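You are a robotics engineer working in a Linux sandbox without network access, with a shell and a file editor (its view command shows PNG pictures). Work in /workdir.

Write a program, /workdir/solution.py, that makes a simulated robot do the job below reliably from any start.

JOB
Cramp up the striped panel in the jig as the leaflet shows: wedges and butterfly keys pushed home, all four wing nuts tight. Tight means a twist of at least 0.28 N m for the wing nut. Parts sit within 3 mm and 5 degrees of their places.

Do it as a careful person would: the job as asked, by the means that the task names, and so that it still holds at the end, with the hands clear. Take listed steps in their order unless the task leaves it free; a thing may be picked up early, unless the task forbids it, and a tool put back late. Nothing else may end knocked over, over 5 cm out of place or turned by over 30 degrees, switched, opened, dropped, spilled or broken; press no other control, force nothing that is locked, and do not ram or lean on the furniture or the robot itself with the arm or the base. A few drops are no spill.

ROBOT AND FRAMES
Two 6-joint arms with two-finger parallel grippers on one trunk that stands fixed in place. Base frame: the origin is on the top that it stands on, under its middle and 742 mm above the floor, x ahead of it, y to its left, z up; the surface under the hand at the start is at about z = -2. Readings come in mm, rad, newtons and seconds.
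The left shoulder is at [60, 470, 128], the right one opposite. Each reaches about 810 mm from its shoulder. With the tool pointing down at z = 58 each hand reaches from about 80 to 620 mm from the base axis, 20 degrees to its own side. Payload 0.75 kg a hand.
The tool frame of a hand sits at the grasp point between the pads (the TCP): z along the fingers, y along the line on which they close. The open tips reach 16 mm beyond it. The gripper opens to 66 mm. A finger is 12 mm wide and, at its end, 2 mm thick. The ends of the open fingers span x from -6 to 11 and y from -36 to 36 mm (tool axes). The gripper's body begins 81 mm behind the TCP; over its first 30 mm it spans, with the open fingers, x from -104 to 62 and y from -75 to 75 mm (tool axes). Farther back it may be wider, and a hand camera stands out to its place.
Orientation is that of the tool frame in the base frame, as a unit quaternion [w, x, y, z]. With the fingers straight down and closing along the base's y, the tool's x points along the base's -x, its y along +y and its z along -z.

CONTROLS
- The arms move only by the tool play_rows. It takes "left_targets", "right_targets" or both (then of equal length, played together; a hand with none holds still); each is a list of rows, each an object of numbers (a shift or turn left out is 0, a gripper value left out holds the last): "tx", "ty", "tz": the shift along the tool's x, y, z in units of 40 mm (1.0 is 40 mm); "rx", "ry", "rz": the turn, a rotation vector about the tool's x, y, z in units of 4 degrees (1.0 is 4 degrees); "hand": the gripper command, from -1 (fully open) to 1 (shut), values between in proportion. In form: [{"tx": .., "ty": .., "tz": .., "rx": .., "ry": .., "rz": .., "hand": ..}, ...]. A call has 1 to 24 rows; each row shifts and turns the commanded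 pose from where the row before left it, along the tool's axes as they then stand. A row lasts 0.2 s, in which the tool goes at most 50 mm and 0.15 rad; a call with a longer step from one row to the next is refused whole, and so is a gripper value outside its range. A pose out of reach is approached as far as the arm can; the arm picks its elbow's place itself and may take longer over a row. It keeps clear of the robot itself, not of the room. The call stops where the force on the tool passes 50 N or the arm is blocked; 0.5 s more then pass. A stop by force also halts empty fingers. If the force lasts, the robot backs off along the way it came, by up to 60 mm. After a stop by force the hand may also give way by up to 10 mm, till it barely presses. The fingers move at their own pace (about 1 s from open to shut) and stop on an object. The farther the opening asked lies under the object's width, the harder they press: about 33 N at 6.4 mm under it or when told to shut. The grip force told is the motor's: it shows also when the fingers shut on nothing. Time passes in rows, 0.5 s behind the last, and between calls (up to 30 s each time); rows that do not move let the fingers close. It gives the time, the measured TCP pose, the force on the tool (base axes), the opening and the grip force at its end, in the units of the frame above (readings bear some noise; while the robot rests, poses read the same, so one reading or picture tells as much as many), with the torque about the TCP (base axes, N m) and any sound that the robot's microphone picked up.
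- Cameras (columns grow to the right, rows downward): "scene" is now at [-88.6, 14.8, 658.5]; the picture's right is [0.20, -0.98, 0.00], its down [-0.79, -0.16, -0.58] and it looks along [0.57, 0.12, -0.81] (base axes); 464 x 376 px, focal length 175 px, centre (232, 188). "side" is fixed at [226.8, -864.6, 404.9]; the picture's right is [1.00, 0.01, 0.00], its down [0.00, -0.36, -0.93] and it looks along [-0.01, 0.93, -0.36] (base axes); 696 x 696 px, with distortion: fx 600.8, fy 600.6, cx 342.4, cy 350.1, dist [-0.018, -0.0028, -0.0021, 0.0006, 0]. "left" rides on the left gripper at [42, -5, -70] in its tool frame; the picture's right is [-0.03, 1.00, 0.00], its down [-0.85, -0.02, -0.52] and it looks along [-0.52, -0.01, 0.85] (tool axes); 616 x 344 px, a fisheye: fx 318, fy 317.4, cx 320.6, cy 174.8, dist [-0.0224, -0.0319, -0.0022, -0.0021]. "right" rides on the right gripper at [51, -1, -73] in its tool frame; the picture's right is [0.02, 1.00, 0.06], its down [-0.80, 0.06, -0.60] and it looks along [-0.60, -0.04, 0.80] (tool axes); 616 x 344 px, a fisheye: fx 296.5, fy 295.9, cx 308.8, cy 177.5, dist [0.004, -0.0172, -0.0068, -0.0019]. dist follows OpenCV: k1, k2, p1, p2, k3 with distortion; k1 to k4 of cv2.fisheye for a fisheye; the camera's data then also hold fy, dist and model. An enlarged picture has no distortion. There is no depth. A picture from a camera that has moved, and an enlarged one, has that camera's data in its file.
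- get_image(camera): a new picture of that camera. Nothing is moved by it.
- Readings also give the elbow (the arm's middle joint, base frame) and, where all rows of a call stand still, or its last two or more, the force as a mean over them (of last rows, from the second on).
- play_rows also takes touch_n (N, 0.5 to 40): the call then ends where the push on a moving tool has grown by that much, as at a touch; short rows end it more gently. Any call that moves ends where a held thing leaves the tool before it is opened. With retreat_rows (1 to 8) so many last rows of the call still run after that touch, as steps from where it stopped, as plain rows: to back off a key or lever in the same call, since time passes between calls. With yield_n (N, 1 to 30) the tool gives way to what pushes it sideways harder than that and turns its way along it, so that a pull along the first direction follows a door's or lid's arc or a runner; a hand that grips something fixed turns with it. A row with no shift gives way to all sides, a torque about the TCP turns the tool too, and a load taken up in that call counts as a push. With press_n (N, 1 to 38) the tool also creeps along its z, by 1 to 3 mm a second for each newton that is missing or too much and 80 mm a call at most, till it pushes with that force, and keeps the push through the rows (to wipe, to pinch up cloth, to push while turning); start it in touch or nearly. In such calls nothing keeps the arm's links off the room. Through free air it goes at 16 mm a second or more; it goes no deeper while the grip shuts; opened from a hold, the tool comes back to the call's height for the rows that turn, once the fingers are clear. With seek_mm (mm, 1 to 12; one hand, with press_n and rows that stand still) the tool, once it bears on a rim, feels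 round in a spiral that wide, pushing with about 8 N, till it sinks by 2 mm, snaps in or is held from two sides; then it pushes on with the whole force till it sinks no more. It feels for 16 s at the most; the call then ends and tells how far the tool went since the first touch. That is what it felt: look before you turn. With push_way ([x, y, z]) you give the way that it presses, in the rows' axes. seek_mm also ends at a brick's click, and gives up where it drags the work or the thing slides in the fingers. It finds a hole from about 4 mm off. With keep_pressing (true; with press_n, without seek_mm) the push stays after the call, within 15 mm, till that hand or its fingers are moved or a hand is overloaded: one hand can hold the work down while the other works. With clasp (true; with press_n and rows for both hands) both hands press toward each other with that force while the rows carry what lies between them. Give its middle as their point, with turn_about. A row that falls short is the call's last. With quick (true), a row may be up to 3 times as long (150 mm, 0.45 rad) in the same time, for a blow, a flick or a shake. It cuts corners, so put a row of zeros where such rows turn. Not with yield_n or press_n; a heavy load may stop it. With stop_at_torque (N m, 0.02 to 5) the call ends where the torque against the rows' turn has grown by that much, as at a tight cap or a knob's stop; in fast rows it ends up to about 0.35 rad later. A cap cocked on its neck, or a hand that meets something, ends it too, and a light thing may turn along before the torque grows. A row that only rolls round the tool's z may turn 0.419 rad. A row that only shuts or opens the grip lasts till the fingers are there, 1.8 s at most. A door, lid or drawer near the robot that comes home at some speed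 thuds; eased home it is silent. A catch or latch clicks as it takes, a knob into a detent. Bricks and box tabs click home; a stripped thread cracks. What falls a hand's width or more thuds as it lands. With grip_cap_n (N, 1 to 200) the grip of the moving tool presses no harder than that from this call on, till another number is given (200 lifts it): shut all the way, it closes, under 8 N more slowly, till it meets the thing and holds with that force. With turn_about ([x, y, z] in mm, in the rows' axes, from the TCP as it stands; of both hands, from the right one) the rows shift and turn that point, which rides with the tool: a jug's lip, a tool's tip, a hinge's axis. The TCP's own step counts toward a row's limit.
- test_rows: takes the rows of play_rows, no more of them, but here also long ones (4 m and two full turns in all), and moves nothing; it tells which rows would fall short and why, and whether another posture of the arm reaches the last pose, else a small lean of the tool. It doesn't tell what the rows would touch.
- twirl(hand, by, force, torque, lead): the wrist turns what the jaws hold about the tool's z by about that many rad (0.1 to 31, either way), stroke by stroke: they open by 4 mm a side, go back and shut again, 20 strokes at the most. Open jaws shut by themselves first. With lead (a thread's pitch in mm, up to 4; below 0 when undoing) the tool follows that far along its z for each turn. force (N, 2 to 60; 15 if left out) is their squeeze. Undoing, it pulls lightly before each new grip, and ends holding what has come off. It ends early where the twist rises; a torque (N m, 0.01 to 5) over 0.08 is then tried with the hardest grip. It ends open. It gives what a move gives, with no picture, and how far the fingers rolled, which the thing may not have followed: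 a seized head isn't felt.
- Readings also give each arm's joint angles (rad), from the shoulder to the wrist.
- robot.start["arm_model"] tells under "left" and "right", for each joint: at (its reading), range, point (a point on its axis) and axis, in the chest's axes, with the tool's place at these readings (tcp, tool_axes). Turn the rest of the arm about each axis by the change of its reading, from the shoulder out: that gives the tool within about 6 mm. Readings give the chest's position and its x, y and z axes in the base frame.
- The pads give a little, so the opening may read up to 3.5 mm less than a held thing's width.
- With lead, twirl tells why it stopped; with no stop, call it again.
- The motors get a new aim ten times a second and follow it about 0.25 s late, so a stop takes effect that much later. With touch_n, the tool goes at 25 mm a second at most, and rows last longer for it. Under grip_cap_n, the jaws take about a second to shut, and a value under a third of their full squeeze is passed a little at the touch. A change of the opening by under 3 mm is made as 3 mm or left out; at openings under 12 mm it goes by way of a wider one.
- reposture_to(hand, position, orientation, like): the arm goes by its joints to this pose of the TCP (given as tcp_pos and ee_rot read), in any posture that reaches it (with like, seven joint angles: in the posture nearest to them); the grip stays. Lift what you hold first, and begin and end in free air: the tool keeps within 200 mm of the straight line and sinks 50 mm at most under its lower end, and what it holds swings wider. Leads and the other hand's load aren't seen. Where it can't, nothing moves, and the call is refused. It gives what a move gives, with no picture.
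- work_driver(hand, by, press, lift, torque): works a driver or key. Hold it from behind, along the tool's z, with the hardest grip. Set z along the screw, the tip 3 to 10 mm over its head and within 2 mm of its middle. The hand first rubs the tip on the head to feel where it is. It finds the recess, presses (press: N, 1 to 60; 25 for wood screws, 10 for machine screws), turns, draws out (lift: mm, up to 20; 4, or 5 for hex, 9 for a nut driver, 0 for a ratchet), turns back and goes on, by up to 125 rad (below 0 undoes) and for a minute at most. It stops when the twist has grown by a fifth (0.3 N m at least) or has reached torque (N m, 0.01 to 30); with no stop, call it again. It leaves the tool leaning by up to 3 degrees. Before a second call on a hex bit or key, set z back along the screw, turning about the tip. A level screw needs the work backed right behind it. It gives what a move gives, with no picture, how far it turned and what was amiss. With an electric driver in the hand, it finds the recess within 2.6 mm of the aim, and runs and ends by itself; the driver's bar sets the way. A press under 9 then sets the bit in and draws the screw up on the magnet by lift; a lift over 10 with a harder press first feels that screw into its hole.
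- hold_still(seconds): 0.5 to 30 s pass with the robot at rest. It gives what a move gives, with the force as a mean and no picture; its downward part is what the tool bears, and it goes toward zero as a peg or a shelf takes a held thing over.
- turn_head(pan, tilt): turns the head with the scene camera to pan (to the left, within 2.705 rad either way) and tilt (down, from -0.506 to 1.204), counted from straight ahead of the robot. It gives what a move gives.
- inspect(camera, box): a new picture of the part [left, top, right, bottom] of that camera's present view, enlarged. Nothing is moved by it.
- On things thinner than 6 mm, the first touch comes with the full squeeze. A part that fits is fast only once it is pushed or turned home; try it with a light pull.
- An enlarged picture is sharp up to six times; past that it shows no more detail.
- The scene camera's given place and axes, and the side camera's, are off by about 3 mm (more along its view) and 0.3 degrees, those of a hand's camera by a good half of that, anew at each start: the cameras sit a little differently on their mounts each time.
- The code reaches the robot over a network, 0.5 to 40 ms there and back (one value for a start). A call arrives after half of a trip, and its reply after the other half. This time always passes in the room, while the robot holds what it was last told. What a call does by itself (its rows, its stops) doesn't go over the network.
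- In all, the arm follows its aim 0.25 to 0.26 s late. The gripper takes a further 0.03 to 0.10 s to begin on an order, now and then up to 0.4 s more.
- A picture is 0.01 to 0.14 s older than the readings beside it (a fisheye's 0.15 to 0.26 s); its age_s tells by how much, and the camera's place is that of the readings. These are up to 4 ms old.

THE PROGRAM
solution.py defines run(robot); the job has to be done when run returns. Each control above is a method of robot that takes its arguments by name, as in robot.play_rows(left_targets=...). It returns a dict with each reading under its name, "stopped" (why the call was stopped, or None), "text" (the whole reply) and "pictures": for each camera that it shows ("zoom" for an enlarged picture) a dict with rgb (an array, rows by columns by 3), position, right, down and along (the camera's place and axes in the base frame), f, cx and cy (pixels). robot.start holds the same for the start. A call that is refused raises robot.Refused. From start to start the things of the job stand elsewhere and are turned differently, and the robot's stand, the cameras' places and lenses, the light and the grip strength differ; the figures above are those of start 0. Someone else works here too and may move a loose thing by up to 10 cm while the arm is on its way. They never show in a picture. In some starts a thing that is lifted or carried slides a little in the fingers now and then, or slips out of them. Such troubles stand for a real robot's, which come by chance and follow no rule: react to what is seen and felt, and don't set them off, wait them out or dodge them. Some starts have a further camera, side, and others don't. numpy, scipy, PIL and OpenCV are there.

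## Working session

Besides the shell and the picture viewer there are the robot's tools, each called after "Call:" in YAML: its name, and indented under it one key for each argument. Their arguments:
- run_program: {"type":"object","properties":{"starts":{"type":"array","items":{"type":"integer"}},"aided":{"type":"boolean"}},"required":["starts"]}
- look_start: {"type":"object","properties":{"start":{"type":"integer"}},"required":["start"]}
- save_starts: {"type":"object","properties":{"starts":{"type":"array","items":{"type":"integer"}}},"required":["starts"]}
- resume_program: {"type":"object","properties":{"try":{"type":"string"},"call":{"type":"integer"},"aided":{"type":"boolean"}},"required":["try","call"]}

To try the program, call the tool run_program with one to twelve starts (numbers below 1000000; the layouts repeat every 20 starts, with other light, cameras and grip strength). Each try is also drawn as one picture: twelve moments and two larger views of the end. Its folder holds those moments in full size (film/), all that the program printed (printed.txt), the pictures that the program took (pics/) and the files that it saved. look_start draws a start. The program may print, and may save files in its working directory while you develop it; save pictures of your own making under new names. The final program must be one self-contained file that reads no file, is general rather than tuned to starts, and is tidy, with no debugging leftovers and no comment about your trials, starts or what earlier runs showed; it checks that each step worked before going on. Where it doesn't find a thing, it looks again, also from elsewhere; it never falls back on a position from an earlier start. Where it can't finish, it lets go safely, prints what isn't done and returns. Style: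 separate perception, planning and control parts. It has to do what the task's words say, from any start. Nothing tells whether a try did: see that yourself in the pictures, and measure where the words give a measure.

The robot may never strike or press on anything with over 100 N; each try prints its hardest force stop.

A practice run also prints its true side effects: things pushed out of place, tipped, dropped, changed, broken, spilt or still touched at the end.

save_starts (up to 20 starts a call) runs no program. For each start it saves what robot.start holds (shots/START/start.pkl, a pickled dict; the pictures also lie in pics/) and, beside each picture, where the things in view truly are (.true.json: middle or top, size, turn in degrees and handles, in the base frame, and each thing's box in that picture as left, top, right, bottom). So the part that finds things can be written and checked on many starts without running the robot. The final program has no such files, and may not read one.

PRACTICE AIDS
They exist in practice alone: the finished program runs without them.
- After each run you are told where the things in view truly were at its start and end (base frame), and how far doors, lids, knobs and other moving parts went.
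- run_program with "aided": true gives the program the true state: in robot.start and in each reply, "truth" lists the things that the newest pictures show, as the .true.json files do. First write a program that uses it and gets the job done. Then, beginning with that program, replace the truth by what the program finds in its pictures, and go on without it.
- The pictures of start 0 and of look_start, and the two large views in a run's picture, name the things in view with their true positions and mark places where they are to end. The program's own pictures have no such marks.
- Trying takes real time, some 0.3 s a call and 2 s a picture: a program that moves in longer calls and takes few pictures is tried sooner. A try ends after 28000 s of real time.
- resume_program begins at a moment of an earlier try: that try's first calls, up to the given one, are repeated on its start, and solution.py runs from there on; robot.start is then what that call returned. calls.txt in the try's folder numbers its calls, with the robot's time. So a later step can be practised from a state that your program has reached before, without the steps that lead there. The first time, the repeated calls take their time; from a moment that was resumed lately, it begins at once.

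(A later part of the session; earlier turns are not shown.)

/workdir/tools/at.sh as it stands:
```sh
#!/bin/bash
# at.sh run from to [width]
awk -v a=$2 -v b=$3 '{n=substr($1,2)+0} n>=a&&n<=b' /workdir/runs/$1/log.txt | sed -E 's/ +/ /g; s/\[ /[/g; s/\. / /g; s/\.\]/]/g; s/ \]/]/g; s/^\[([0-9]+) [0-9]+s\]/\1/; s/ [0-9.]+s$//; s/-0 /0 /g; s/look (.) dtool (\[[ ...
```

Call:
run_program:
  starts: [122,123,124,125,126,129,130,131,132,133,134,135]

```text
start 122: the program ran to its end; ended at 1960 s after 1303 calls; force stops 0; side effects: none; picture: runs/037_start122/film.png
truly, at the start (base frame, mm): dark stave middle [105.0, 232.0, 9.0], turned -108.0 degrees; light stave middle [253.0, 256.0, 9.0], turned -74.0 degrees; dark stave middle [374.0, 245.0, 9.0], turned -79.0 degrees; butterfly key middle [508.0, 166.0, 11.0], turned -70.0 degrees; butterfly key middle [497.0, 249.0, 11.0], turned -102.0 degrees; butterfly key middle [453.0, 189.0, 11.0], turned -69.0 degrees; butterfly key middle [493.0, 316.0, 11.0], turned -65.0 degrees; clamping bar middle [230.0, -296.0, 11.0], turned 5.0 degrees; clamping bar middle [361.0, -376.0, 11.0], turned 4.0 degrees; red wedge middle [557.0, -446.0, 47.0], turned 94.0 degrees; red wedge middle [562.0, -516.0, 47.0], turned 94.0 degrees; thick washer middle [437.0, -455.0, 21.0], turned -81.0 degrees; thick washer middle [443.0, -525.0, 21.0], turned -93.0 degrees; thick washer middle [497.0, -451.0, 21.0], turned -71.0 degrees; thick washer middle [501.0, -520.0, 21.0], turned -89.0 degrees; wing nut middle [307.0, -473.0, 20.0], turned 31.0 degrees
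truly, at the end (base frame, mm): dark stave middle [369.0, -80.0, 44.0], turned 97.0 degrees; light stave middle [316.0, -86.0, 44.0], turned 97.0 degrees; dark stave middle [263.0, -92.0, 44.0], turned -83.0 degrees; butterfly key middle [281.0, -23.0, 57.0], turned -83.0 degrees; butterfly key middle [340.0, -60.0, 56.0], turned 97.0 degrees; butterfly key middle [351.0, -149.0, 56.0], turned 97.0 degrees; butterfly key middle [293.0, -112.0, 56.0], turned 97.0 degrees; clamping bar middle [301.0, 28.0, 66.0], turned -173.0 degrees; clamping bar middle [330.0, -200.0, 66.0], turned -173.0 degrees; red wedge middle [225.0, -49.0, 56.0], turned 97.0 degrees; red wedge middle [237.0, -146.0, 56.0], turned 97.0 degrees; thick washer middle [222.0, -214.0, 81.0], turned -80.0 degrees; thick washer middle [437.0, -187.0, 81.0], turned -123.0 degrees; thick washer middle [194.0, 14.0, 81.0], turned 143.0 degrees; thick washer middle [409.0, 40.0, 81.0], turned -1.0 degrees; wing nut middle [438.0, -187.0, 95.0], turned -34.0 degrees
TROUBLE 303 the key is not where it was
DONE 1303 1833

start 123: the program ran to its end; ended at 2058 s after 1379 calls; force stops 0; side effects: none; picture: runs/037_start123/film.png
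truly, at the start (base frame, mm): dark stave middle [154.0, 161.0, 10.0], turned -93.0 degrees; light stave middle [289.0, 321.0, 10.0], turned -76.0 degrees; dark stave middle [446.0, 258.0, 10.0], turned -102.0 degrees; butterfly key middle [486.0, 56.0, 12.0], turned -50.0 degrees; butterfly key middle [494.0, 130.0, 12.0], turned -80.0 degrees; butterfly key middle [593.0, 264.0, 12.0], turned -69.0 degrees; butterfly key middle [567.0, 174.0, 12.0], turned -88.0 degrees; clamping bar middle [412.0, -287.0, 12.0], turned 0.0 degrees; clamping bar middle [325.0, -370.0, 12.0], turned 7.0 degrees; red wedge middle [458.0, -481.0, 46.0], turned 84.0 degrees; red wedge middle [451.0, -548.0, 46.0], turned 84.0 degrees; thick washer middle [343.0, -469.0, 21.0], turned 77.0 degrees; thick washer middle [336.0, -536.0, 21.0], turned 75.0 degrees; thick washer middle [400.0, -476.0, 21.0], turned -89.0 degrees; thick washer middle [393.0, -542.0, 21.0], turned -77.0 degrees; wing nut middle [223.0, -478.0, 20.0], turned -49.0 degrees
truly, at the end (base frame, mm): dark stave middle [272.0, -79.0, 43.0], turned -94.0 degrees; light stave middle [323.0, -82.0, 43.0], turned 86.0 degrees; dark stave middle [375.0, -85.0, 43.0], turned 86.0 degrees; butterfly key middle [296.0, -102.0, 55.0], turned -94.0 degrees; butterfly key middle [350.0, -62.0, 55.0], turned 86.0 degrees; butterfly key middle [345.0, -148.0, 55.0], turned -94.0 degrees; butterfly key middle [302.0, -16.0, 55.0], turned -93.0 degrees; clamping bar middle [332.0, 29.0, 65.0], turned 176.0 degrees; clamping bar middle [315.0, -193.0, 65.0], turned -4.0 degrees; red wedge middle [237.0, -124.0, 55.0], turned 86.0 degrees; red wedge middle [244.0, -29.0, 55.0], turned 86.0 degrees; thick washer middle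 [420.0, -200.0, 79.0], turned 77.0 degrees; thick washer middle [210.0, -186.0, 79.0], turned -168.0 degrees; thick washer middle [436.0, 22.0, 79.0], turned -28.0 degrees; thick washer middle [226.0, 34.0, 79.0], turned 13.0 degrees; wing nut middle [211.0, -186.0, 92.0], turned 123.0 degrees
TROUBLE 100 the dark stave is not where it was
DONE 1379 1954

start 124: the program ran to its end; ended at 2407 s after 1559 calls; force stops 0; side effects: none; picture: runs/037_start124/film.png
truly, at the start (base frame, mm): dark stave middle [285.0, 308.0, 10.0], turned -98.0 degrees; light stave middle [155.0, 224.0, 10.0], turned -95.0 degrees; dark stave middle [382.0, 266.0, 10.0], turned -86.0 degrees; butterfly key middle [528.0, 148.0, 12.0], turned -50.0 degrees; butterfly key middle [552.0, 224.0, 12.0], turned -115.0 degrees; butterfly key middle [582.0, 272.0, 12.0], turned -61.0 degrees; butterfly key middle [478.0, 239.0, 12.0], turned -73.0 degrees; clamping bar middle [348.0, -294.0, 12.0], turned 3.0 degrees; clamping bar middle [348.0, -374.0, 12.0], turned 6.0 degrees; red wedge middle [490.0, -447.0, 48.0], turned 107.0 degrees; red wedge middle [510.0, -514.0, 48.0], turned 107.0 degrees; thick washer middle [374.0, -482.0, 21.0], turned -91.0 degrees; thick washer middle [394.0, -549.0, 21.0], turned -54.0 degrees; thick washer middle [432.0, -465.0, 21.0], turned 82.0 degrees; thick washer middle [451.0, -532.0, 21.0], turned 87.0 degrees; wing nut middle [260.0, -531.0, 21.0], turned 99.0 degrees
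truly, at the end (base frame, mm): dark stave middle [392.0, -79.0, 45.0], turned 92.0 degrees; light stave middle [338.0, -80.0, 45.0], turned 92.0 degrees; dark stave middle [285.0, -82.0, 45.0], turned -88.0 degrees; butterfly key middle [309.0, -14.0, 57.0], turned -88.0 degrees; butterfly key middle [367.0, -147.0, 57.0], turned -88.0 degrees; butterfly key middle [312.0, -104.0, 57.0], turned -88.0 degrees; butterfly key middle [364.0, -57.0, 57.0], turned -88.0 degrees; clamping bar middle [343.0, -196.0, 68.0], turned -178.0 degrees; clamping bar middle [336.0, 34.0, 68.0], turned -178.0 degrees; red wedge middle [253.0, -134.0, 57.0], turned -88.0 degrees; red wedge middle [250.0, -33.0, 57.0], turned -88.0 degrees; thick washer middle [232.0, -199.0, 82.0], turned -168.0 degrees; thick washer middle [451.0, -194.0, 82.0], turned -7.0 degrees; thick washer middle [226.0, 32.0, 82.0], turned 70.0 degrees; thick washer middle [445.0, 38.0, 82.0], turned -168.0 degrees; wing nut middle [444.0, 38.0, 96.0], turned -99.0 degrees
TROUBLE 700 the nut can't be brought to its place
DONE 1559 2127

start 125: the program ran to its end; ended at 2246 s after 1497 calls; force stops 0; side effects: none; picture: runs/037_start125/film.png
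truly, at the start (base frame, mm): dark stave middle [101.0, 262.0, 1.0], turned -118.0 degrees; light stave middle [371.0, 322.0, 1.0], turned -102.0 degrees; dark stave middle [253.0, 292.0, 1.0], turned -94.0 degrees; butterfly key middle [545.0, 178.0, 3.0], turned -57.0 degrees; butterfly key middle [447.0, 227.0, 3.0], turned -89.0 degrees; butterfly key middle [505.0, 354.0, 3.0], turned -96.0 degrees; butterfly key middle [523.0, 411.0, 3.0], turned -58.0 degrees; clamping bar middle [443.0, -230.0, 3.0], turned 7.0 degrees; clamping bar middle [408.0, -311.0, 3.0], turned 9.0 degrees; red wedge middle [529.0, -394.0, 37.0], turned 98.0 degrees; red wedge middle [539.0, -459.0, 37.0], turned 98.0 degrees; thick washer middle [417.0, -410.0, 12.0], turned -90.0 degrees; thick washer middle [426.0, -476.0, 12.0], turned 86.0 degrees; thick washer middle [472.0, -402.0, 12.0], turned -77.0 degrees; thick washer middle [482.0, -468.0, 12.0], turned 112.0 degrees; wing nut middle [294.0, -431.0, 12.0], turned 10.0 degrees
truly, at the end (base frame, mm): dark stave middle [381.0, -30.0, 34.0], turned 95.0 degrees; light stave middle [331.0, -35.0, 34.0], turned -85.0 degrees; dark stave middle [280.0, -39.0, 34.0], turned -85.0 degrees; butterfly key middle [299.0, 27.0, 46.0], turned -85.0 degrees; butterfly key middle [362.0, -96.0, 46.0], turned -85.0 degrees; butterfly key middle [354.0, -11.0, 46.0], turned -85.0 degrees; butterfly key middle [307.0, -58.0, 46.0], turned -85.0 degrees; clamping bar middle [321.0, 74.0, 56.0], turned -175.0 degrees; clamping bar middle [340.0, -144.0, 56.0], turned -175.0 degrees; red wedge middle [245.0, 5.0, 46.0], turned 95.0 degrees; red wedge middle [253.0, -89.0, 46.0], turned 95.0 degrees; thick washer middle [442.0,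 -135.0, 70.0], turned -63.0 degrees; thick washer middle [236.0, -153.0, 70.0], turned 177.0 degrees; thick washer middle [217.0, 65.0, 70.0], turned 37.0 degrees; thick washer middle [424.0, 83.0, 70.0], turned -128.0 degrees; wing nut middle [218.0, 65.0, 82.0], turned -124.0 degrees
DONE 1497 2036

start 126: the program ran to its end; ended at 1960 s after 1320 calls; force stops 0; side effects: none; picture: runs/037_start126/film.png
truly, at the start (base frame, mm): dark stave middle [257.0, 272.0, 6.0], turned -123.0 degrees; light stave middle [137.0, 262.0, 6.0], turned -103.0 degrees; dark stave middle [392.0, 283.0, 6.0], turned -112.0 degrees; butterfly key middle [542.0, 144.0, 8.0], turned -57.0 degrees; butterfly key middle [556.0, 218.0, 8.0], turned -115.0 degrees; butterfly key middle [559.0, 265.0, 8.0], turned -83.0 degrees; butterfly key middle [515.0, 323.0, 8.0], turned -68.0 degrees; clamping bar middle [276.0, -269.0, 8.0], turned -8.0 degrees; clamping bar middle [373.0, -352.0, 8.0], turned -9.0 degrees; red wedge middle [455.0, -429.0, 41.0], turned -83.0 degrees; red wedge middle [462.0, -494.0, 41.0], turned 96.0 degrees; thick washer middle [345.0, -442.0, 17.0], turned 80.0 degrees; thick washer middle [352.0, -506.0, 17.0], turned 104.0 degrees; thick washer middle [399.0, -436.0, 17.0], turned -89.0 degrees; thick washer middle [407.0, -500.0, 17.0], turned -89.0 degrees; wing nut middle [223.0, -454.0, 17.0], turned -56.0 degrees
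truly, at the end (base frame, mm): dark stave middle [271.0, -70.0, 38.0], turned -90.0 degrees; light stave middle [321.0, -70.0, 38.0], turned 90.0 degrees; dark stave middle [370.0, -70.0, 38.0], turned 90.0 degrees; butterfly key middle [296.0, -91.0, 50.0], turned -90.0 degrees; butterfly key middle [296.0, -8.0, 50.0], turned -90.0 degrees; butterfly key middle [346.0, -132.0, 50.0], turned 90.0 degrees; butterfly key middle [345.0, -49.0, 50.0], turned -90.0 degrees; clamping bar middle [321.0, -178.0, 59.0], turned -180.0 degrees; clamping bar middle [322.0, 36.0, 59.0], turned 0.0 degrees; red wedge middle [241.0, -25.0, 50.0], turned -90.0 degrees; red wedge middle [241.0, -116.0, 50.0], turned 90.0 degrees; thick washer middle [219.0, -177.0, 73.0], turned 13.0 degrees; thick washer middle [421.0, -177.0, 73.0], turned 99.0 degrees; thick washer middle [220.0, 37.0, 73.0], turned 79.0 degrees; thick washer middle [421.0, 36.0, 73.0], turned 44.0 degrees; wing nut middle [219.0, -177.0, 86.0], turned -69.0 degrees
TROUBLE 326 the key is not where it was
DONE 1320 1844

start 129: the program ran to its end; ended at 1981 s after 1327 calls; force stops 0; side effects: none; picture: runs/037_start129/film.png
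truly, at the start (base frame, mm): dark stave middle [110.0, 216.0, 9.0], turned -100.0 degrees; light stave middle [373.0, 303.0, 9.0], turned -82.0 degrees; dark stave middle [260.0, 291.0, 9.0], turned -63.0 degrees; butterfly key middle [437.0, 120.0, 11.0], turned -100.0 degrees; butterfly key middle [452.0, 228.0, 11.0], turned -97.0 degrees; butterfly key middle [513.0, 226.0, 11.0], turned -107.0 degrees; butterfly key middle [513.0, 307.0, 11.0], turned -101.0 degrees; clamping bar middle [295.0, -251.0, 11.0], turned -6.0 degrees; clamping bar middle [279.0, -337.0, 11.0], turned 3.0 degrees; red wedge middle [472.0, -443.0, 46.0], turned 86.0 degrees; red wedge middle [467.0, -512.0, 46.0], turned 86.0 degrees; thick washer middle [354.0, -435.0, 20.0], turned -105.0 degrees; thick washer middle [350.0, -503.0, 20.0], turned -99.0 degrees; thick washer middle [412.0, -439.0, 20.0], turned 110.0 degrees; thick washer middle [407.0, -507.0, 20.0], turned 72.0 degrees; wing nut middle [225.0, -445.0, 20.0], turned 101.0 degrees
truly, at the end (base frame, mm): dark stave middle [240.0, -57.0, 43.0], turned -92.0 degrees; light stave middle [292.0, -59.0, 43.0], turned -92.0 degrees; dark stave middle [345.0, -61.0, 43.0], turned 88.0 degrees; butterfly key middle [268.0, 8.0, 55.0], turned -92.0 degrees; butterfly key middle [265.0, -80.0, 55.0], turned -92.0 degrees; butterfly key middle [319.0, -37.0, 55.0], turned -92.0 degrees; butterfly key middle [316.0, -125.0, 55.0], turned -92.0 degrees; clamping bar middle [287.0, -172.0, 65.0], turned 178.0 degrees; clamping bar middle [297.0, 55.0, 65.0], turned 178.0 degrees; red wedge middle [206.0, -105.0, 55.0], turned 88.0 degrees; red wedge middle [209.0, -8.0, 55.0], turned 88.0 degrees; thick washer middle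 [395.0, -176.0, 80.0], turned -105.0 degrees; thick washer middle [181.0, -168.0, 80.0], turned -130.0 degrees; thick washer middle [403.0, 50.0, 79.0], turned 169.0 degrees; thick washer middle [189.0, 57.0, 80.0], turned -133.0 degrees; wing nut middle [395.0, -176.0, 93.0], turned -43.0 degrees
TROUBLE 202 the key is not where it was
DONE 1327 1821

start 130: the program ran to its end; ended at 2137 s after 1452 calls; force stops 0; side effects: none; picture: runs/037_start130/film.png
truly, at the start (base frame, mm): dark stave middle [94.0, 219.0, 0.0], turned -119.0 degrees; light stave middle [291.0, 221.0, 0.0], turned -105.0 degrees; dark stave middle [402.0, 258.0, 0.0], turned -93.0 degrees; butterfly key middle [539.0, 124.0, 2.0], turned -114.0 degrees; butterfly key middle [439.0, 94.0, 2.0], turned -91.0 degrees; butterfly key middle [467.0, 190.0, 2.0], turned -80.0 degrees; butterfly key middle [499.0, 311.0, 2.0], turned -84.0 degrees; clamping bar middle [343.0, -303.0, 2.0], turned 3.0 degrees; clamping bar middle [311.0, -386.0, 2.0], turned -3.0 degrees; red wedge middle [505.0, -472.0, 36.0], turned 99.0 degrees; red wedge middle [513.0, -538.0, 36.0], turned 97.0 degrees; thick washer middle [393.0, -486.0, 11.0], turned -80.0 degrees; thick washer middle [400.0, -552.0, 11.0], turned 100.0 degrees; thick washer middle [449.0, -479.0, 11.0], turned -59.0 degrees; thick washer middle [456.0, -544.0, 11.0], turned 92.0 degrees; wing nut middle [290.0, -482.0, 11.0], turned 141.0 degrees
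truly, at the end (base frame, mm): dark stave middle [368.0, -105.0, 33.0], turned 88.0 degrees; light stave middle [317.0, -104.0, 33.0], turned -92.0 degrees; dark stave middle [267.0, -102.0, 33.0], turned -92.0 degrees; butterfly key middle [294.0, -40.0, 45.0], turned -92.0 degrees; butterfly key middle [340.0, -168.0, 45.0], turned -92.0 degrees; butterfly key middle [343.0, -83.0, 45.0], turned 88.0 degrees; butterfly key middle [291.0, -124.0, 45.0], turned -92.0 degrees; clamping bar middle [312.0, -213.0, 54.0], turned 178.0 degrees; clamping bar middle [320.0, 4.0, 54.0], turned -2.0 degrees; red wedge middle [234.0, -149.0, 44.0], turned 88.0 degrees; red wedge middle [237.0, -54.0, 44.0], turned 88.0 degrees; thick washer middle [210.0, -210.0, 68.0], turned -4.0 degrees; thick washer middle [416.0, -216.0, 68.0], turned -54.0 degrees; thick washer middle [218.0, 9.0, 68.0], turned -9.0 degrees; thick washer middle [424.0, 0.0, 68.0], turned 174.0 degrees; wing nut middle [416.0, -216.0, 81.0], turned -163.0 degrees
TROUBLE 237 the key is not where it was
DONE 1452 1881

start 131: the program ran to its end; ended at 2243 s after 1487 calls; force stops 0; side effects: none; picture: runs/037_start131/film.png
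truly, at the start (base frame, mm): dark stave middle [188.0, 249.0, 2.0], turned -121.0 degrees; light stave middle [349.0, 373.0, 2.0], turned -76.0 degrees; dark stave middle [446.0, 368.0, 2.0], turned -85.0 degrees; butterfly key middle [513.0, 183.0, 4.0], turned -107.0 degrees; butterfly key middle [561.0, 271.0, 4.0], turned -110.0 degrees; butterfly key middle [522.0, 337.0, 4.0], turned -116.0 degrees; butterfly key middle [559.0, 395.0, 4.0], turned -129.0 degrees; clamping bar middle [351.0, -210.0, 4.0], turned -2.0 degrees; clamping bar middle [322.0, -280.0, 4.0], turned 1.0 degrees; red wedge middle [531.0, -363.0, 41.0], turned 93.0 degrees; red wedge middle [535.0, -435.0, 41.0], turned 91.0 degrees; thick washer middle [407.0, -368.0, 14.0], turned 76.0 degrees; thick washer middle [411.0, -440.0, 14.0], turned 111.0 degrees; thick washer middle [469.0, -365.0, 14.0], turned 97.0 degrees; thick washer middle [472.0, -438.0, 14.0], turned -82.0 degrees; wing nut middle [275.0, -387.0, 13.0], turned -137.0 degrees
truly, at the end (base frame, mm): dark stave middle [283.0, 5.0, 38.0], turned -94.0 degrees; light stave middle [338.0, 1.0, 38.0], turned -94.0 degrees; dark stave middle [393.0, -2.0, 38.0], turned 86.0 degrees; butterfly key middle [309.0, -20.0, 51.0], turned -93.0 degrees; butterfly key middle [315.0, 72.0, 51.0], turned -93.0 degrees; butterfly key middle [362.0, -69.0, 50.0], turned -93.0 degrees; butterfly key middle [367.0, 23.0, 51.0], turned 86.0 degrees; clamping bar middle [330.0, -117.0, 61.0], turned 176.0 degrees; clamping bar middle [347.0, 120.0, 61.0], turned -3.0 degrees; red wedge middle [253.0, 59.0, 50.0], turned 86.0 degrees; red wedge middle [247.0, -44.0, 50.0], turned 86.0 degrees; thick washer middle [219.0, -110.0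, 76.0], turned 13.0 degrees; thick washer middle [443.0, -124.0, 76.0], turned -76.0 degrees; thick washer middle [233.0, 127.0, 76.0], turned -23.0 degrees; thick washer middle [457.0, 114.0, 76.0], turned -151.0 degrees; wing nut middle [233.0, 127.0, 90.0], turned -175.0 degrees
TROUBLE 48 the left arm was stopped: stopped in row 5 (left hand): the held thing left the tool; the commanded pose is no
DONE 1487 2011

start 132: the program ran to its end; ended at 2126 s after 1390 calls; force stops 0; side effects: none; picture: runs/037_start132/film.png
truly, at the start (base frame, mm): dark stave middle [204.0, 282.0, 0.0], turned 81.0 degrees; light stave middle [109.0, 148.0, 0.0], turned 105.0 degrees; dark stave middle [434.0, 247.0, 0.0], turned -99.0 degrees; butterfly key middle [499.0, 128.0, 2.0], turned -89.0 degrees; butterfly key middle [526.0, 192.0, 2.0], turned -113.0 degrees; butterfly key middle [354.0, 276.0, 2.0], turned -97.0 degrees; butterfly key middle [524.0, 246.0, 2.0], turned -101.0 degrees; clamping bar middle [446.0, -248.0, 2.0], turned 8.0 degrees; clamping bar middle [315.0, -368.0, 2.0], turned 1.0 degrees; red wedge middle [593.0, -468.0, 35.0], turned 84.0 degrees; red wedge middle [586.0, -533.0, 35.0], turned 84.0 degrees; thick washer middle [481.0, -457.0, 11.0], turned -107.0 degrees; thick washer middle [475.0, -521.0, 11.0], turned -92.0 degrees; thick washer middle [537.0, -462.0, 11.0], turned -88.0 degrees; thick washer middle [531.0, -528.0, 11.0], turned -91.0 degrees; wing nut middle [383.0, -449.0, 10.0], turned 57.0 degrees
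truly, at the end (base frame, mm): dark stave middle [395.0, -73.0, 32.0], turned 94.0 degrees; light stave middle [345.0, -76.0, 32.0], turned 94.0 degrees; dark stave middle [296.0, -79.0, 32.0], turned -86.0 degrees; butterfly key middle [317.0, -15.0, 44.0], turned -86.0 degrees; butterfly key middle [322.0, -99.0, 44.0], turned -86.0 degrees; butterfly key middle [375.0, -136.0, 44.0], turned -86.0 degrees; butterfly key middle [369.0, -53.0, 44.0], turned 94.0 degrees; clamping bar middle [353.0, -182.0, 54.0], turned -176.0 degrees; clamping bar middle [339.0, 31.0, 54.0], turned -176.0 degrees; red wedge middle [268.0, -128.0, 44.0], turned 94.0 degrees; red wedge middle [262.0, -37.0, 44.0], turned 94.0 degrees; thick washer middle [251.0, -191.0, 67.0], turned -156.0 degrees; thick washer middle [454.0, -176.0, 67.0], turned -82.0 degrees; thick washer middle [439.0, 38.0, 67.0], turned 52.0 degrees; thick washer middle [237.0, 24.0, 67.0], turned -54.0 degrees; wing nut middle [454.0, -177.0, 80.0], turned -109.0 degrees
TROUBLE 549 the right arm was stopped: stopped in row 8 (right hand): the held thing left the tool; the commanded pose is 
DONE 1390 1940

start 133: the program ran to its end; ended at 2320 s after 1538 calls; force stops 0; side effects: none; picture: runs/037_start133/film.png
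truly, at the start (base frame, mm): dark stave middle [229.0, 492.0, 9.0], turned -72.0 degrees; light stave middle [461.0, 422.0, 9.0], turned -111.0 degrees; dark stave middle [342.0, 461.0, 9.0], turned -93.0 degrees; butterfly key middle [498.0, 325.0, 11.0], turned -86.0 degrees; butterfly key middle [553.0, 374.0, 11.0], turned -84.0 degrees; butterfly key middle [560.0, 439.0, 11.0], turned -74.0 degrees; butterfly key middle [626.0, 461.0, 11.0], turned -80.0 degrees; clamping bar middle [461.0, -108.0, 11.0], turned -9.0 degrees; clamping bar middle [193.0, -148.0, 11.0], turned -9.0 degrees; red wedge middle [471.0, -325.0, 45.0], turned 90.0 degrees; red wedge middle [471.0, -392.0, 45.0], turned 90.0 degrees; thick washer middle [358.0, -325.0, 20.0], turned 80.0 degrees; thick washer middle [357.0, -391.0, 20.0], turned 92.0 degrees; thick washer middle [414.0, -326.0, 20.0], turned 103.0 degrees; thick washer middle [414.0, -391.0, 20.0], turned -102.0 degrees; wing nut middle [261.0, -312.0, 19.0], turned 98.0 degrees
truly, at the end (base frame, mm): dark stave middle [292.0, 102.0, 42.0], turned -96.0 degrees; light stave middle [342.0, 97.0, 42.0], turned -96.0 degrees; dark stave middle [393.0, 91.0, 42.0], turned 84.0 degrees; butterfly key middle [370.0, 115.0, 54.0], turned -96.0 degrees; butterfly key middle [316.0, 78.0, 56.0], turned -96.0 degrees; butterfly key middle [361.0, 31.0, 53.0], turned -96.0 degrees; butterfly key middle [325.0, 162.0, 54.0], turned 84.0 degrees; clamping bar middle [331.0, -11.0, 63.0], turned -6.0 degrees; clamping bar middle [354.0, 206.0, 63.0], turned 173.0 degrees; red wedge middle [266.0, 153.0, 53.0], turned -96.0 degrees; red wedge middle [256.0, 60.0, 54.0], turned 84.0 degrees; thick washer middle [227.0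, 0.0, 77.0], turned 166.0 degrees; thick washer middle [433.0, -22.0, 77.0], turned 49.0 degrees; thick washer middle [252.0, 216.0, 77.0], turned 96.0 degrees; thick washer middle [457.0, 193.0, 77.0], turned 129.0 degrees; wing nut middle [457.0, 194.0, 90.0], turned 158.0 degrees
DONE 1538 2226

start 134: the program ran to its end; ended at 2435 s after 1615 calls; force stops 0; side effects: none; picture: runs/037_start134/film.png
truly, at the start (base frame, mm): dark stave middle [317.0, 325.0, 9.0], turned -94.0 degrees; light stave middle [163.0, 235.0, 9.0], turned -111.0 degrees; dark stave middle [443.0, 334.0, 9.0], turned -88.0 degrees; butterfly key middle [504.0, 156.0, 11.0], turned -75.0 degrees; butterfly key middle [544.0, 284.0, 11.0], turned -92.0 degrees; butterfly key middle [592.0, 232.0, 11.0], turned -72.0 degrees; butterfly key middle [513.0, 344.0, 11.0], turned -84.0 degrees; clamping bar middle [238.0, -233.0, 11.0], turned -1.0 degrees; clamping bar middle [294.0, -307.0, 11.0], turned 2.0 degrees; red wedge middle [519.0, -390.0, 49.0], turned 87.0 degrees; red wedge middle [515.0, -463.0, 49.0], turned -94.0 degrees; thick washer middle [394.0, -382.0, 21.0], turned 79.0 degrees; thick washer middle [389.0, -456.0, 21.0], turned -87.0 degrees; thick washer middle [456.0, -388.0, 21.0], turned 111.0 degrees; thick washer middle [451.0, -459.0, 21.0], turned 92.0 degrees; wing nut middle [257.0, -372.0, 21.0], turned -112.0 degrees
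truly, at the end (base frame, mm): dark stave middle [272.0, -14.0, 45.0], turned -96.0 degrees; light stave middle [327.0, -19.0, 45.0], turned 84.0 degrees; dark stave middle [383.0, -24.0, 45.0], turned 84.0 degrees; butterfly key middle [297.0, -40.0, 59.0], turned -96.0 degrees; butterfly key middle [357.0, 2.0, 58.0], turned -95.0 degrees; butterfly key middle [306.0, 53.0, 59.0], turned 84.0 degrees; butterfly key middle [349.0, -92.0, 59.0], turned 84.0 degrees; clamping bar middle [340.0, 100.0, 69.0], turned 175.0 degrees; clamping bar middle [315.0, -138.0, 69.0], turned 174.0 degrees; red wedge middle [242.0, 41.0, 58.0], turned 84.0 degrees; red wedge middle [232.0, -62.0, 58.0], turned -96.0 degrees; thick washer middle [429.0, -150.0, 84.0], turned 168.0 degrees; thick washer middle [453.0, 90.0, 84.0], turned -98.0 degrees; thick washer middle [202.0, -128.0, 84.0], turned 165.0 degrees; thick washer middle [225.0, 112.0, 84.0], turned -114.0 degrees; wing nut middle [202.0, -128.0, 99.0], turned 130.0 degrees
TROUBLE 507 something is in the left hand's way
TROUBLE 551 something is in the left hand's way
TROUBLE 594 something is in the left hand's way
TROUBLE 630 the washer is not where it was
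TROUBLE 714 something is in the left hand's way
TROUBLE 764 something is in the right hand's way
DONE 1615 2149

start 135: the program ran to its end; ended at 2218 s after 1474 calls; force stops 0; side effects: none; picture: runs/037_start135/film.png
truly, at the start (base frame, mm): dark stave middle [169.0, 216.0, 10.0], turned -58.0 degrees; light stave middle [335.0, 251.0, 10.0], turned -86.0 degrees; dark stave middle [451.0, 234.0, 10.0], turned -104.0 degrees; butterfly key middle [503.0, 25.0, 12.0], turned -89.0 degrees; butterfly key middle [505.0, 138.0, 12.0], turned -149.0 degrees; butterfly key middle [608.0, 205.0, 12.0], turned -81.0 degrees; butterfly key middle [578.0, 321.0, 12.0], turned -91.0 degrees; clamping bar middle [369.0, -310.0, 12.0], turned -1.0 degrees; clamping bar middle [386.0, -405.0, 12.0], turned -9.0 degrees; red wedge middle [477.0, -507.0, 48.0], turned 84.0 degrees; red wedge middle [470.0, -576.0, 48.0], turned 84.0 degrees; thick washer middle [358.0, -495.0, 21.0], turned -87.0 degrees; thick washer middle [350.0, -564.0, 21.0], turned -102.0 degrees; thick washer middle [418.0, -500.0, 21.0], turned 65.0 degrees; thick washer middle [410.0, -569.0, 21.0], turned 76.0 degrees; wing nut middle [252.0, -484.0, 21.0], turned -6.0 degrees
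truly, at the end (base frame, mm): dark stave middle [379.0, -113.0, 44.0], turned 84.0 degrees; light stave middle [326.0, -108.0, 44.0], turned 84.0 degrees; dark stave middle [273.0, -103.0, 44.0], turned -96.0 degrees; butterfly key middle [306.0, -39.0, 57.0], turned -95.0 degrees; butterfly key middle [345.0, -177.0, 57.0], turned 84.0 degrees; butterfly key middle [296.0, -128.0, 57.0], turned -96.0 degrees; butterfly key middle [354.0, -88.0, 57.0], turned 84.0 degrees; clamping bar middle [313.0, -222.0, 67.0], turned -5.0 degrees; clamping bar middle [336.0, 6.0, 67.0], turned -6.0 degrees; red wedge middle [235.0, -149.0, 57.0], turned 84.0 degrees; red wedge middle [245.0, -51.0, 57.0], turned 84.0 degrees; thick washer middle [422.0, -233.0, 81.0], turned 91.0 degrees; thick washer middle [206.0, -213.0, 81.0], turned 71.0 degrees; thick washer middle [445.0, -6.0, 81.0], turned 128.0 degrees; thick washer middle [229.0, 16.0, 81.0], turned -138.0 degrees; wing nut middle [229.0, 17.0, 95.0], turned 20.0 degrees
DONE 1474 2010
```

```bash
cd /workdir; for r in runs/037_*; do echo -n "${r: -3} "; awk '/STEP 38/{f=1} f&&/CHECK/{sub(/^.*CHECK /,""); gsub(/ +/," "); printf "%s|", $0}' $r/log.txt | sed 's/nut//g;s/key/k/g;s/wedge/w/g'; echo; done; grep -E "STEP|CHECK|bear" runs/037_start133/log.txt | awk '/STEP 8 /{f=1} /STEP 16/{f=0} /STEP 42/{f=1} f' | sed 's/  */ /g' | cut -c1-130 | grep -E "STEP|CHECK| -(1[89]|2[0-9]|3[0-9])\.\]"
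```

```text
122  [ 0. -0.1 -0.4] 0.1| [ 0.1 -0.2 -0.8] 0.4| [-0. 0. -0.3] 0.1| [-0.2 0.1 -0.5] 0.1|k [0.4 0.1 0.3] 0.3|k [0.1 0.1 0.5] 0.2|k [0.3 0.2 0.4] 0.2|k [-0.1 0.2 0.6] 0.2|w [ 0.1 -0.7 -0.4] 0.1|w [ 0.2 -0.6 -0.4] 0.1|
123  [-0.1 -0.1 -0.3] 0.1| [ 0.1 -0.1 -0.6] 0.2| [-0. 0. -0.3] 0.2| [ 0. 0.2 -0.5] 0.3|k [-0.2 -0.1 0.3] 0.2|k [-0. -0.2 0.2] 0.1|k [-0.5 -0. 0.2] 0.1|k [-0. 0.1 0.3] 0.1|w [ 0.2 0.5 -0.4] 0.2|w [ 0.1 0.8 -0.6] 0.2|
124  [-0. -0.1 -0.7] 0.2| [ 0.1 -0.1 -0.6] 0.1| [ 0.1 0. -0.6] 0.1| [-0. 0.2 -0.9] 0.1|k [-0.2 0.1 0.2] 0.4|k [-0.2 -0.3 0.2] 0.1|k [-0.1 -0.2 0.1] 0.1|k [-0.3 0.1 0.2] 0.1|w [ 0.4 0.1 -0.3] 0.4|w [ 0.1 -1. -0.7] 0.2|
125  [ 0.1 -0.1 -0.3] 0.3| [ 0.1 0. -0.4] 0.1| [ 0.1 0. -0.2] 0.3| [-0.1 0.1 -0.8] 0.0|k [0. 0. 0.1] 0.2|k [ 0.1 -0.1 0.4] 0.0|k [-0.2 0.1 0.2] 0.1|k [-0.2 0.1 0.2] 0.1|w [ 0.3 0.3 -0.4] 0.3|w [ 0.2 -0.7 -0.3] 0.3|
126  [-0. -0.3 -0.9] 0.3| [ 0. -0.1 -0.2] 0.1| [-0. 0.1 -0.7] 0.1| [ 0.1 0.2 -0.8] 0.2|k [-0.2 -0.1 0.4] 0.2|k [0.4 0. 0.2] 0.2|k [-0.1 -0. 0.2] 0.2|k [-0.1 -0. 0.4] 0.2|w [-0.1 -0.6 -0.3] 0.2|w [ 0.1 0.8 -0.6] 0.2|
129  [ 0.1 -0.1 -0.8] 0.1| [ 0.2 0. -1.1] 0.1| [-0. 0.1 -0.8] 0.0| [-0.2 0.1 -0.9] 0.1|k [ 0.1 -0.1 0.2] 0.2|k [ 0.4 -0.1 0.1] 0.0|k [-0.4 0.2 -0. ] 0.1|k [-0.1 0.1 0.1] 0.1|w [ 0.2 -0.9 -0.3] 0.1|w [ 0.2 -0.8 -0.6] 0.1|
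130  [-0. -0.2 -0.2] 0.2| [ 0.1 -0.1 -0.5] 0.1| [-0.1 0.1 -0.7] 0.2| [ 0. 0.2 -1.1] 0.1|k [-0.1 -0. 0.4] 0.1|k [ 0. -0.3 0.2] 0.3|k [ 0.1 -0.1 0.2] 0.1|k [ 0.2 -0. -0. ] 0.2|w [ 0. 0.8 -0.4] 0.4|w [-0. -0.9 -0.6] 0.2|
131  [ 0.1 -0.2 -0.3] 0.2| [ 0.1 -0.1 -0.6] 0.1| [-0. 0. -0.2] 0.0| [ 0.1 0.2 -0.7] 0.1|k [-0.4 -0.5 0.7] 0.2|k [-0.1 -0.1 0.6] 0.2|k [0. 0.3 0.9] 0.7|k [ 0.2 -0. 0.5] 0.2|w [ 0.2 0.8 -0.6] 0.3|w [ 0.2 -0.3 -0.5] 0.2|
132  [ 0. -0.1 -0.5] 0.1| [ 0.1 0.1 -1. ] 0.1| [-0. 0. -0.4] 0.1| [-0.2 0.1 -0.7] 0.0|k [0.5 0.2 0.2] 0.4|k [0.2 0.1 0.3] 0.3|k [0.2 0.2 0.4] 0.1|k [0.3 0.2 0.4] 0.2|w [ 0.4 -0.7 -0.3] 0.3|w [ 0.1 -0.7 -0.4] 0.1|
133  [ 0.1 -0.2 -0.7] 0.1| [ 0. 0.1 -0.6] 0.1| [-0. 0. -0.4] 0.1| [-0.3 0.2 -1.1] 0.4|k [ 0.2 -0.3 0.5] 0.5|k [ 0.1 -0.3 0.1] 0.2|k [ 1.9 -0.1 2.3] 0.9|k [ 1.9 -0. 1.9] 1.1|k [1.9 0. 1.6] 1.2|k [ 1.6 -0. 1.5] 1.3|k [ 0.3 -0.1 0.3] 0.2|w [-0.1 0.3 -0.2] 0.2|w [-0.1 0.5 -0.3] 0.2|
134  [-0.1 -0.1 -0.5] 0.2| [ 0.1 -0.1 -0.8] 0.0| [ 0. -0. -0.3] 0.2| [-0. 0.2 -0.8] 0.1|k [-0.3 -0.3 0.4] 0.3|k [ 0. -0. 0.7] 0.2|k [-0.2 -0.2 0.9] 0.2|k [-0. -0.5 0.3] 0.2|w [ 0.5 0.2 -0.4] 0.4|w [ 0.2 -0.5 -0.6] 0.2|
135  [ 0.1 0. -0.4] 0.2| [ 0.1 -0. -0.7] 0.3| [-0.1 0. 0.1] 0.2| [ 0. 0.2 -0.7] 0.2|k [-0.2 -0.1 0.1] 0.1|k [-0.2 -0.1 0.2] 0.1|k [-0.5 0.4 0. ] 0.5|k [-0.2 0.1 0.3] 0.3|w [-0. -0.4 -0.2] 0.3|w [-0. -0.3 -0.4] 0.4|
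[222 330s] STEP 8 push_home [('key', array([26., 22.]))] real 333
[246 364s] bear [ -0. -0. -21.] off [0.3 0.5 0.5] [-0.2 -0.2 -0. ] F [ 1.2 -2. 23.6] gap 36.0
[250 369s] CHECK key [ 0.2 -0.1 0.5] 0.4
[250 369s] STEP 9 push_home [('key', array([ 26., -65.]))] real 381
[277 411s] bear [ -0. -0. -21.] off [0.2 0.2 0.1] [ 0.1 0.2 -0.1] F [-3. 2.3 18.1] gap 36.0
[281 415s] CHECK key [ 0.1 -0.1 0.1] 0.1
[281 415s] STEP 10 push_home [('key', array([-26., -22.]))] real 431
[316 461s] bear [ -0. -0. -21.] off [-0. -0.2 7.7] [0.1 0.6 0.1] F [ 0.5 1.6 26.5] gap 36.0
[320 466s] CHECK key [ 0. -0.1 8.1] 0.3
[325 474s] bear [ -0. -0. -18.] off [1.6 0.8 3.5] [ 0.2 0.2 -0.2] F [ 3.3 -4. 28.4] gap 0.0
[328 477s] CHECK key [2.4 0.2 3. ] 0.5
[333 485s] bear [ -0. -0. -26.] off [-1.1 1.4 2.7] [-0.3 -0.1 -0.1] F [ 2.1 -2.3 34.2] gap 0.0
[336 489s] CHECK key [2.2 0. 2.4] 0.6
[343 499s] bear [ -0. -0. -34.] off [-0.7 1.3 2.4] [0. 0. 0.] F [-0.7 0. 34.5] gap 0.0
[346 502s] CHECK key [ 2.1 -0. 1.5] 0.7
[346 502s] STEP 11 push_home [('key', array([-26., 65.]))] real 536
[375 547s] bear [ -0. -0. -21.] off [ 0.2 -0.1 0.1] [-0.1 -0.1 -0.1] F [-0.9 1.6 25.6] gap 36.0
[379 551s] CHECK key [0.3 0.1 0.5] 0.2
[379 551s] STEP 12 push_home [('key', array([26., 22.]))] real 587
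[381 553s] CHECK key [ 0.4 -0.1 0.5] 0.4
[381 553s] STEP 13 push_home [('key', array([ 26., -65.]))] real 590
[383 556s] CHECK key [ 0.2 -0. 0.3] 0.2
[383 556s] STEP 14 push_home [('key', array([-26., -22.]))] real 593
[385 558s] CHECK key [1.7 0. 3.3] 0.6
[391 567s] bear [ -0. -0. -18.] off [-0. 0.4 2. ] [-0. 0.1 -0.1] F [ 2.3 -4. 23.6] gap 0.0
[394 570s] CHECK key [ 2.4 -0.9 -0. ] 0.8
[394 570s] STEP 15 push_home [('key', array([-26., 65.]))] real 608
[396 573s] CHECK key [0.3 0. 0.4] 0.2
[1499 2256s] STEP 42 push_home [('key', array([26., 22.]))] real 2151
[1502 2266s] CHECK key [ 0.2 -0.3 0.5] 0.5
[1502 2266s] STEP 43 push_home [('key', array([ 26., -65.]))] real 2157
[1504 2268s] CHECK key [ 0.1 -0.3 0.1] 0.2
[1504 2268s] STEP 44 push_home [('key', array([-26., -22.]))] real 2159
[1506 2271s] CHECK key [ 1.9 -0.1 2.3] 0.9
[1511 2279s] bear [ -0. -0. -18.] off [-0.4 0.9 2.2] [-0. 0.2 -0.1] F [ 2.7 -4.8 25.6] gap 0.0
[1514 2282s] CHECK key [ 1.9 -0. 1.9] 1.1
[1519 2290s] bear [ -0. -0. -26.] off [-0.3 1.6 2. ] [-0. -0.3 0.1] F [ 0.6 -3. 32.5] gap 0.0
[1522 2294s] CHECK key [1.9 0. 1.6] 1.2
[1527 2302s] bear [ -0. -0. -34.] off [-0.5 1.3 1.9] [-0.1 0. -0.2] F [ 5. -5.3 42.6] gap 0.0
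[1530 2306s] CHECK key [ 1.6 -0. 1.5] 1.3
[1530 2306s] STEP 45 push_home [('key', array([-26., 65.]))] real 2216
[1532 2308s] CHECK key [ 0.3 -0.1 0.3] 0.2
[1532 2308s] STEP 46 push_home [('wedge', array([-81., 48.]))] real 2218
[1534 2311s] CHECK wedge [-0.1 0.3 -0.2] 0.2
[1534 2311s] STEP 47 push_home [('wedge', array([-81., -48.]))] real 2221
[1536 2313s] CHECK wedge [-0.1 0.5 -0.3] 0.2
[1536 2313s] STEP 48 EXTRA [] real 2223
```

```bash
cd /workdir && grep -E "HOP nut|TROUBLE|STEP 2[2-5]" runs/037_start124/log.txt | sed 's/  */ /g' | cut -c1-150; echo; tools/at.sh 037_start134 495 512 170; tools/at.sh 037_start134 545 553 170; grep -E "HOP|TROUBLE|STEP" runs/037_start134/log.txt | awk '/STEP 18/{f=1} /STEP 23/{f=0} f' | sed 's/  */ /g' | cut -c1-150
```

```text
[597 925s] STEP 22 <lambda> [('nut', array([106., 112.]))] real 940
[597 925s] HOP nut [ 287. -564. 8.] [ 0. -0. 1.] right cost 0 w 40 leans [0, 0] to [140. 0. -2.] False 0.6s
[614 959s] HOP nut [140. -1. -2.] [0. 0. 1.] right cost 0 w 40 leans [0, 0] to [140. 0. -2.] False 0.7s
[630 994s] HOP nut [139. -0. -2.] [0. 0. 1.] right cost 0 w 40 leans [0, 0] to [140. 0. -2.] False 0.7s
[646 1028s] HOP nut [140. -0. -2.] [0. 0. 1.] right cost 0 w 40 leans [0, 0] to [140. 0. -2.] False 0.7s
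[662 1063s] HOP nut [141. -1. -2.] [0. 0. 1.] right cost 0 w 40 leans [0, 0] to [140. 0. -2.] False 0.7s
[680 1099s] HOP nut [140. -3. -2.] [0. 0. 1.] right cost 0 w 40 leans [0, 0] to [140. 0. -2.] False 0.7s
[700 1137s] TROUBLE the nut can't be brought to its place
[715 1144s] HOP nut [ 259. -534. 8.] [-0. 0. 1.] right cost 0 w 40 leans [0, 0] to [140. 60. -2.] False 0.5s
[731 1175s] HOP nut [138. 61. -2.] [0. 0. 1.] left cost 0 w 40 leans [18, 18] to [444. 35. 91.] True 0.0s
[771 1234s] STEP 23 <lambda> [('nut', array([-106., 112.]))] real 1181
[771 1234s] HOP nut [ 310. -487. 8.] [-0. 0. 1.] right cost 0 w 40 leans [6, 6] to [225. 29. 91.] True 0.0s
[796 1277s] STEP 24 <lambda> [('nut', array([ 106., -112.]))] real 1214
[796 1277s] HOP nut [ 336. -583. 8.] [ 0. -0. 1.] right cost 0 w 40 leans [0, 0] to [ 450. -197. 91.] True 0.0s
[824 1321s] STEP 25 <lambda> [('nut', array([-106., -112.]))] real 1251
[824 1321s] HOP nut [141. -0. -2.] [-0. -0. 1.] right cost 0 w 40 leans [6, 6] to [ 231. -202. 91.] True 0.1s

495 bear [0 0 -3] off [0.8 -0.2 3] [-0.1 0.1 0] F [1.5 5.4 13.1] gap 24.3
496 gap 31.3 -> 31.4 0.0 N
497 HOP washer [141 0 -2] [0 0 1] left cost 0 w 26 leans [12, 12] to [462 92 83] True
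497 way r [[136, -3, 120], [320, -495, 290]]
499 way l [[141, -1, 120], [141, -1, 53]]
501 l [-0.1 0 0.2 0 0.1 0.1] jig 0.58/240 washer 0.82/98 [1.3 0.6 0.1 0 0 -3.5] injig [-181.1 1.1 0 0 0 116.5]
502 settle 1 True [-0.3 -0.7 0.2] [-0.1 -0.1 -0.2] bend 1.48
503 l [0.1 0 0.4 -0.1 -0.1 -0] jig 0.57/143 washer 0.91/111 [0.1 0 0 0 0 -2.2] injig [-181.1 1.2 0.1 0 0 114.3]
507 TROUBLE something is in the left hand's way
508 way l [[138, 1, 120], [320, 445, 290]]
551 TROUBLE something is in the left hand's way
552 way l [[137, -58, 120], [320, 445, 290]]
[479 732s] STEP 18 <lambda> [('washer', array([106., 112.]))] real 734
[479 732s] HOP washer [ 463. -464. 19.] [ 0. -0. 1.] right cost 0 w 26 leans [6, 6] to [140. 0. -2.] False 2.5s
[497 778s] HOP washer [141. -0. -2.] [0. 0. 1.] left cost 0 w 26 leans [12, 12] to [462. 92. 83.] True 0.2s
[507 800s] TROUBLE something is in the left hand's way
[522 807s] HOP washer [ 468. -391. 19.] [ 0. -0. 1.] right cost 0 w 26 leans [6, 6] to [140. -60. -2.] False 2.9s
[538 840s] HOP washer [139. -61. -2.] [0. 0. 1.] left cost 0 w 26 leans [12, 12] to [462. 92. 83.] True 0.2s
[551 861s] TROUBLE something is in the left hand's way
[567 870s] HOP washer [ 405. -387. 19.] [ 0. -0. 1.] right cost 0 w 26 leans [0, 0] to [140. 60. -2.] False 2.3s
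[583 904s] HOP washer [141. 58. -2.] [0. 0. 1.] left cost 0 w 26 leans [12, 12] to [462. 92. 83.] True 0.2s
[594 924s] TROUBLE something is in the left hand's way
[609 931s] HOP washer [ 401. -461. 19.] [ 0. -0. 1.] right cost 0 w 26 leans [18, 18] to [ 92. -20. -2.] False 2.1s
[625 969s] HOP washer [ 91. -21. -2.] [0. 0. 1.] left cost 0 w 26 leans [18, 18] to [462. 92. 83.] True 0.1s
[630 984s] TROUBLE the washer is not where it was
[652 1007s] HOP washer [ 51. -87. -2.] [-0. 0. 1.] left cost 0 w 26 leans [18, 18] to [462. 92. 83.] True 0.8s
[702 1074s] STEP 19 <lambda> [('washer', array([-106., 112.]))] real 1023
[702 1074s] HOP washer [139. 1. -2.] [-0. 0. 1.] left cost 0 w 26 leans [12, 12] to [233. 113. 83.] True 0.2s
[714 1094s] TROUBLE something is in the left hand's way
[729 1101s] HOP washer [140. 0. -2.] [-0. 0. 1.] left cost 3 w 26 leans [6, 6] to [233. 113. 83.] True 0.3s
[755 1141s] STEP 20 <lambda> [('washer', array([ 106., -112.]))] real 1080
[755 1141s] HOP washer [139. -60. -2.] [0. 0. 1.] right cost 0 w 26 leans [12, 12] to [ 439. -151. 83.] True 0.3s
[764 1158s] TROUBLE something is in the right hand's way
[779 1165s] HOP washer [140. 59. -2.] [ 0. -0. 1.] right cost 3 w 26 leans [0, 0] to [ 439. -151. 83.] True 0.2s
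[814 1214s] STEP 21 <lambda> [('washer', array([-106., -112.]))] real 1145
[814 1214s] HOP washer [138. -60. -2.] [0. 0. 1.] right cost 3 w 26 leans [0, 0] to [ 209. -130. 83.] True 0.3s
[841 1252s] STEP 22 <lambda> [('nut', array([106., 112.]))] real 1185
[841 1252s] HOP nut [ 266. -451. 9.] [0. 0. 1.] right cost 0 w 42 leans [6, 6] to [140. 0. -2.] False 0.6s
[857 1287s] HOP nut [140. -1. -2.] [0. 0. 1.] left cost 0 w 42 leans [12, 12] to [462. 92. 96.] True 0.0s
```

```bash
cd /workdir && tools/at.sh 037_start133 296 329 170; python tools/show.py 037_start133 320 328 346 1530 c=4; cp view/a.png view/b1.png;  python tools/show.py 037_start133 320 328 346 1530 c=4 raw; python -c "
import cv2,numpy as np
cv2.imwrite('view/a.png',np.vstack([cv2.imread(f'view/{n}.png') for n in('b1','a')]))"
```

```text
300 settle 5 True [-0.3 0 -0.6] [0 -0.1 -0] bend 1.53
301 l [0 -0.1 0.2 0 0 0] jig 0.83/325 held 0.73/109 [0.2 0 0.3 -0.2 0 -0] injig [-26.1 -22.3 56.7 -0.1 -0.2 90]
301 settle 0 True [-0.2 0.1 -0.4] [0.2 -0.1 0.1] bend 1.53
302 bear [0 0 -3] off [-0.7 -0.9 1.4] [-0.1 0.1 0.6] F [-0.1 0.6 8.7] gap 36.0
303 bear [0 0 -3.5] off [-0.4 -1 1.4] [0 0.2 0.6] F [2.7 -2.6 10] gap 36.0
304 bear [0 0 -4] off [-1.6 -3.3 1.4] [-0.1 0.3 0.3] F [1.8 -5.1 7.7] gap 36.0
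305 l [0 -0.2 0 0 0 0] jig 0.83/304 held 0.74/108 [-0.3 0.1 -0.1 0.1 0.2 0] injig [-26.4 -23.9 54.3 -0.3 0.4 89.7]
306 bear [0 0 -4.5] off [-2.4 -2.4 1.3] [-0.2 0.4 0.3] F [1.6 -3.7 7.8] gap 36.0
307 bear [0 0 -5] off [-1.2 -3.3 1.2] [-0.1 0.6 0.2] F [2.6 -5.4 8.1] gap 36.0
308 bear [0 0 -5.5] off [-3.6 -2.3 -0] [-0.4 0.2 0.2] F [-1.2 0.4 5.6] gap 36.0
309 l [0.2 -0.1 -0.1 0 0 0] jig 0.82/285 held 0.72/108 [0.2 -0.2 -0.2 0 0.1 0] injig [-26.5 -22.3 53 -0.1 0.5 89.7]
310 bear [0 0 -6] off [-2 -0.6 -0.1] [-0.4 0.3 0.3] F [-3.3 3.1 6.2] gap 36.0
311 bear [0 0 -1] off [0 -0.2 8.6] [-0.2 0.3 0.2] F [0.1 4.4 16.9] gap 36.0
312 bear [0 0 -4] off [-0.4 0.1 8.5] [0.1 0.5 0.1] F [-2 4.9 16.3] gap 36.0
313 bear [0 0 -8] off [0.5 -0.5 8.4] [0.2 0.6 0.1] F [2.7 0.6 20.6] gap 36.0
314 bear [0 0 -12] off [-0.6 -0.7 8.4] [0.1 0.6 0.1] F [-2.4 3.3 19.7] gap 36.0
315 bear [0 0 -16] off [0.1 0.2 8.4] [0.1 0.6 0.1] F [-0.7 3.6 22.8] gap 36.0
316 bear [0 0 -21] off [0 -0.2 7.7] [0.1 0.6 0.1] F [0.5 1.6 26.5] gap 36.0
317 bear [0 0 -2] off [0.1 0.1 -0.2] [-0.1 -0.1 -0] F [-2.8 3.3 2] gap 36.0
318 gap 43.0 -> 42.9 0.0 N
320 l [0.3 -0.1 0 0.1 0 0] jig 0.78/600 key 0.66/93 [0.1 0.1 0.6 0.2 -0.3 -0.2] injig [-25.9 -22.5 52.3 -0.1 0.3 89.7]
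320 CHECK key [0 -0.1 8.1] 0.3
320 way l [[314, 75, 124]]
322 l [-0.6 0.3 0.4 -0.1 0 -0] jig 0.67/556
324 settle 2 True [-0.2 -0.2 -0.1] [0 -0.3 0.1] bend 1.23
325 bear [0 0 -18] off [1.6 0.8 3.5] [0.2 0.2 -0.2] F [3.3 -4 28.4] gap 0.0
326 bear [0 0 -0] off [0.4 1.4 -0.6] [-0.2 -0.4 -0.2] F [-3.7 7.6 -1] gap 0.0
328 l [-0.3 0.2 0.2 0 -0.1 -0] jig 0.78/432 key 0.49/85 [0.4 -2.4 3 0.3 0.1 0.1] injig [-23.5 -22.2 47 0.1 0.6 89.6]
328 CHECK key [2.4 0.2 3] 0.5
328 way l [[317, 75, 118]]
```

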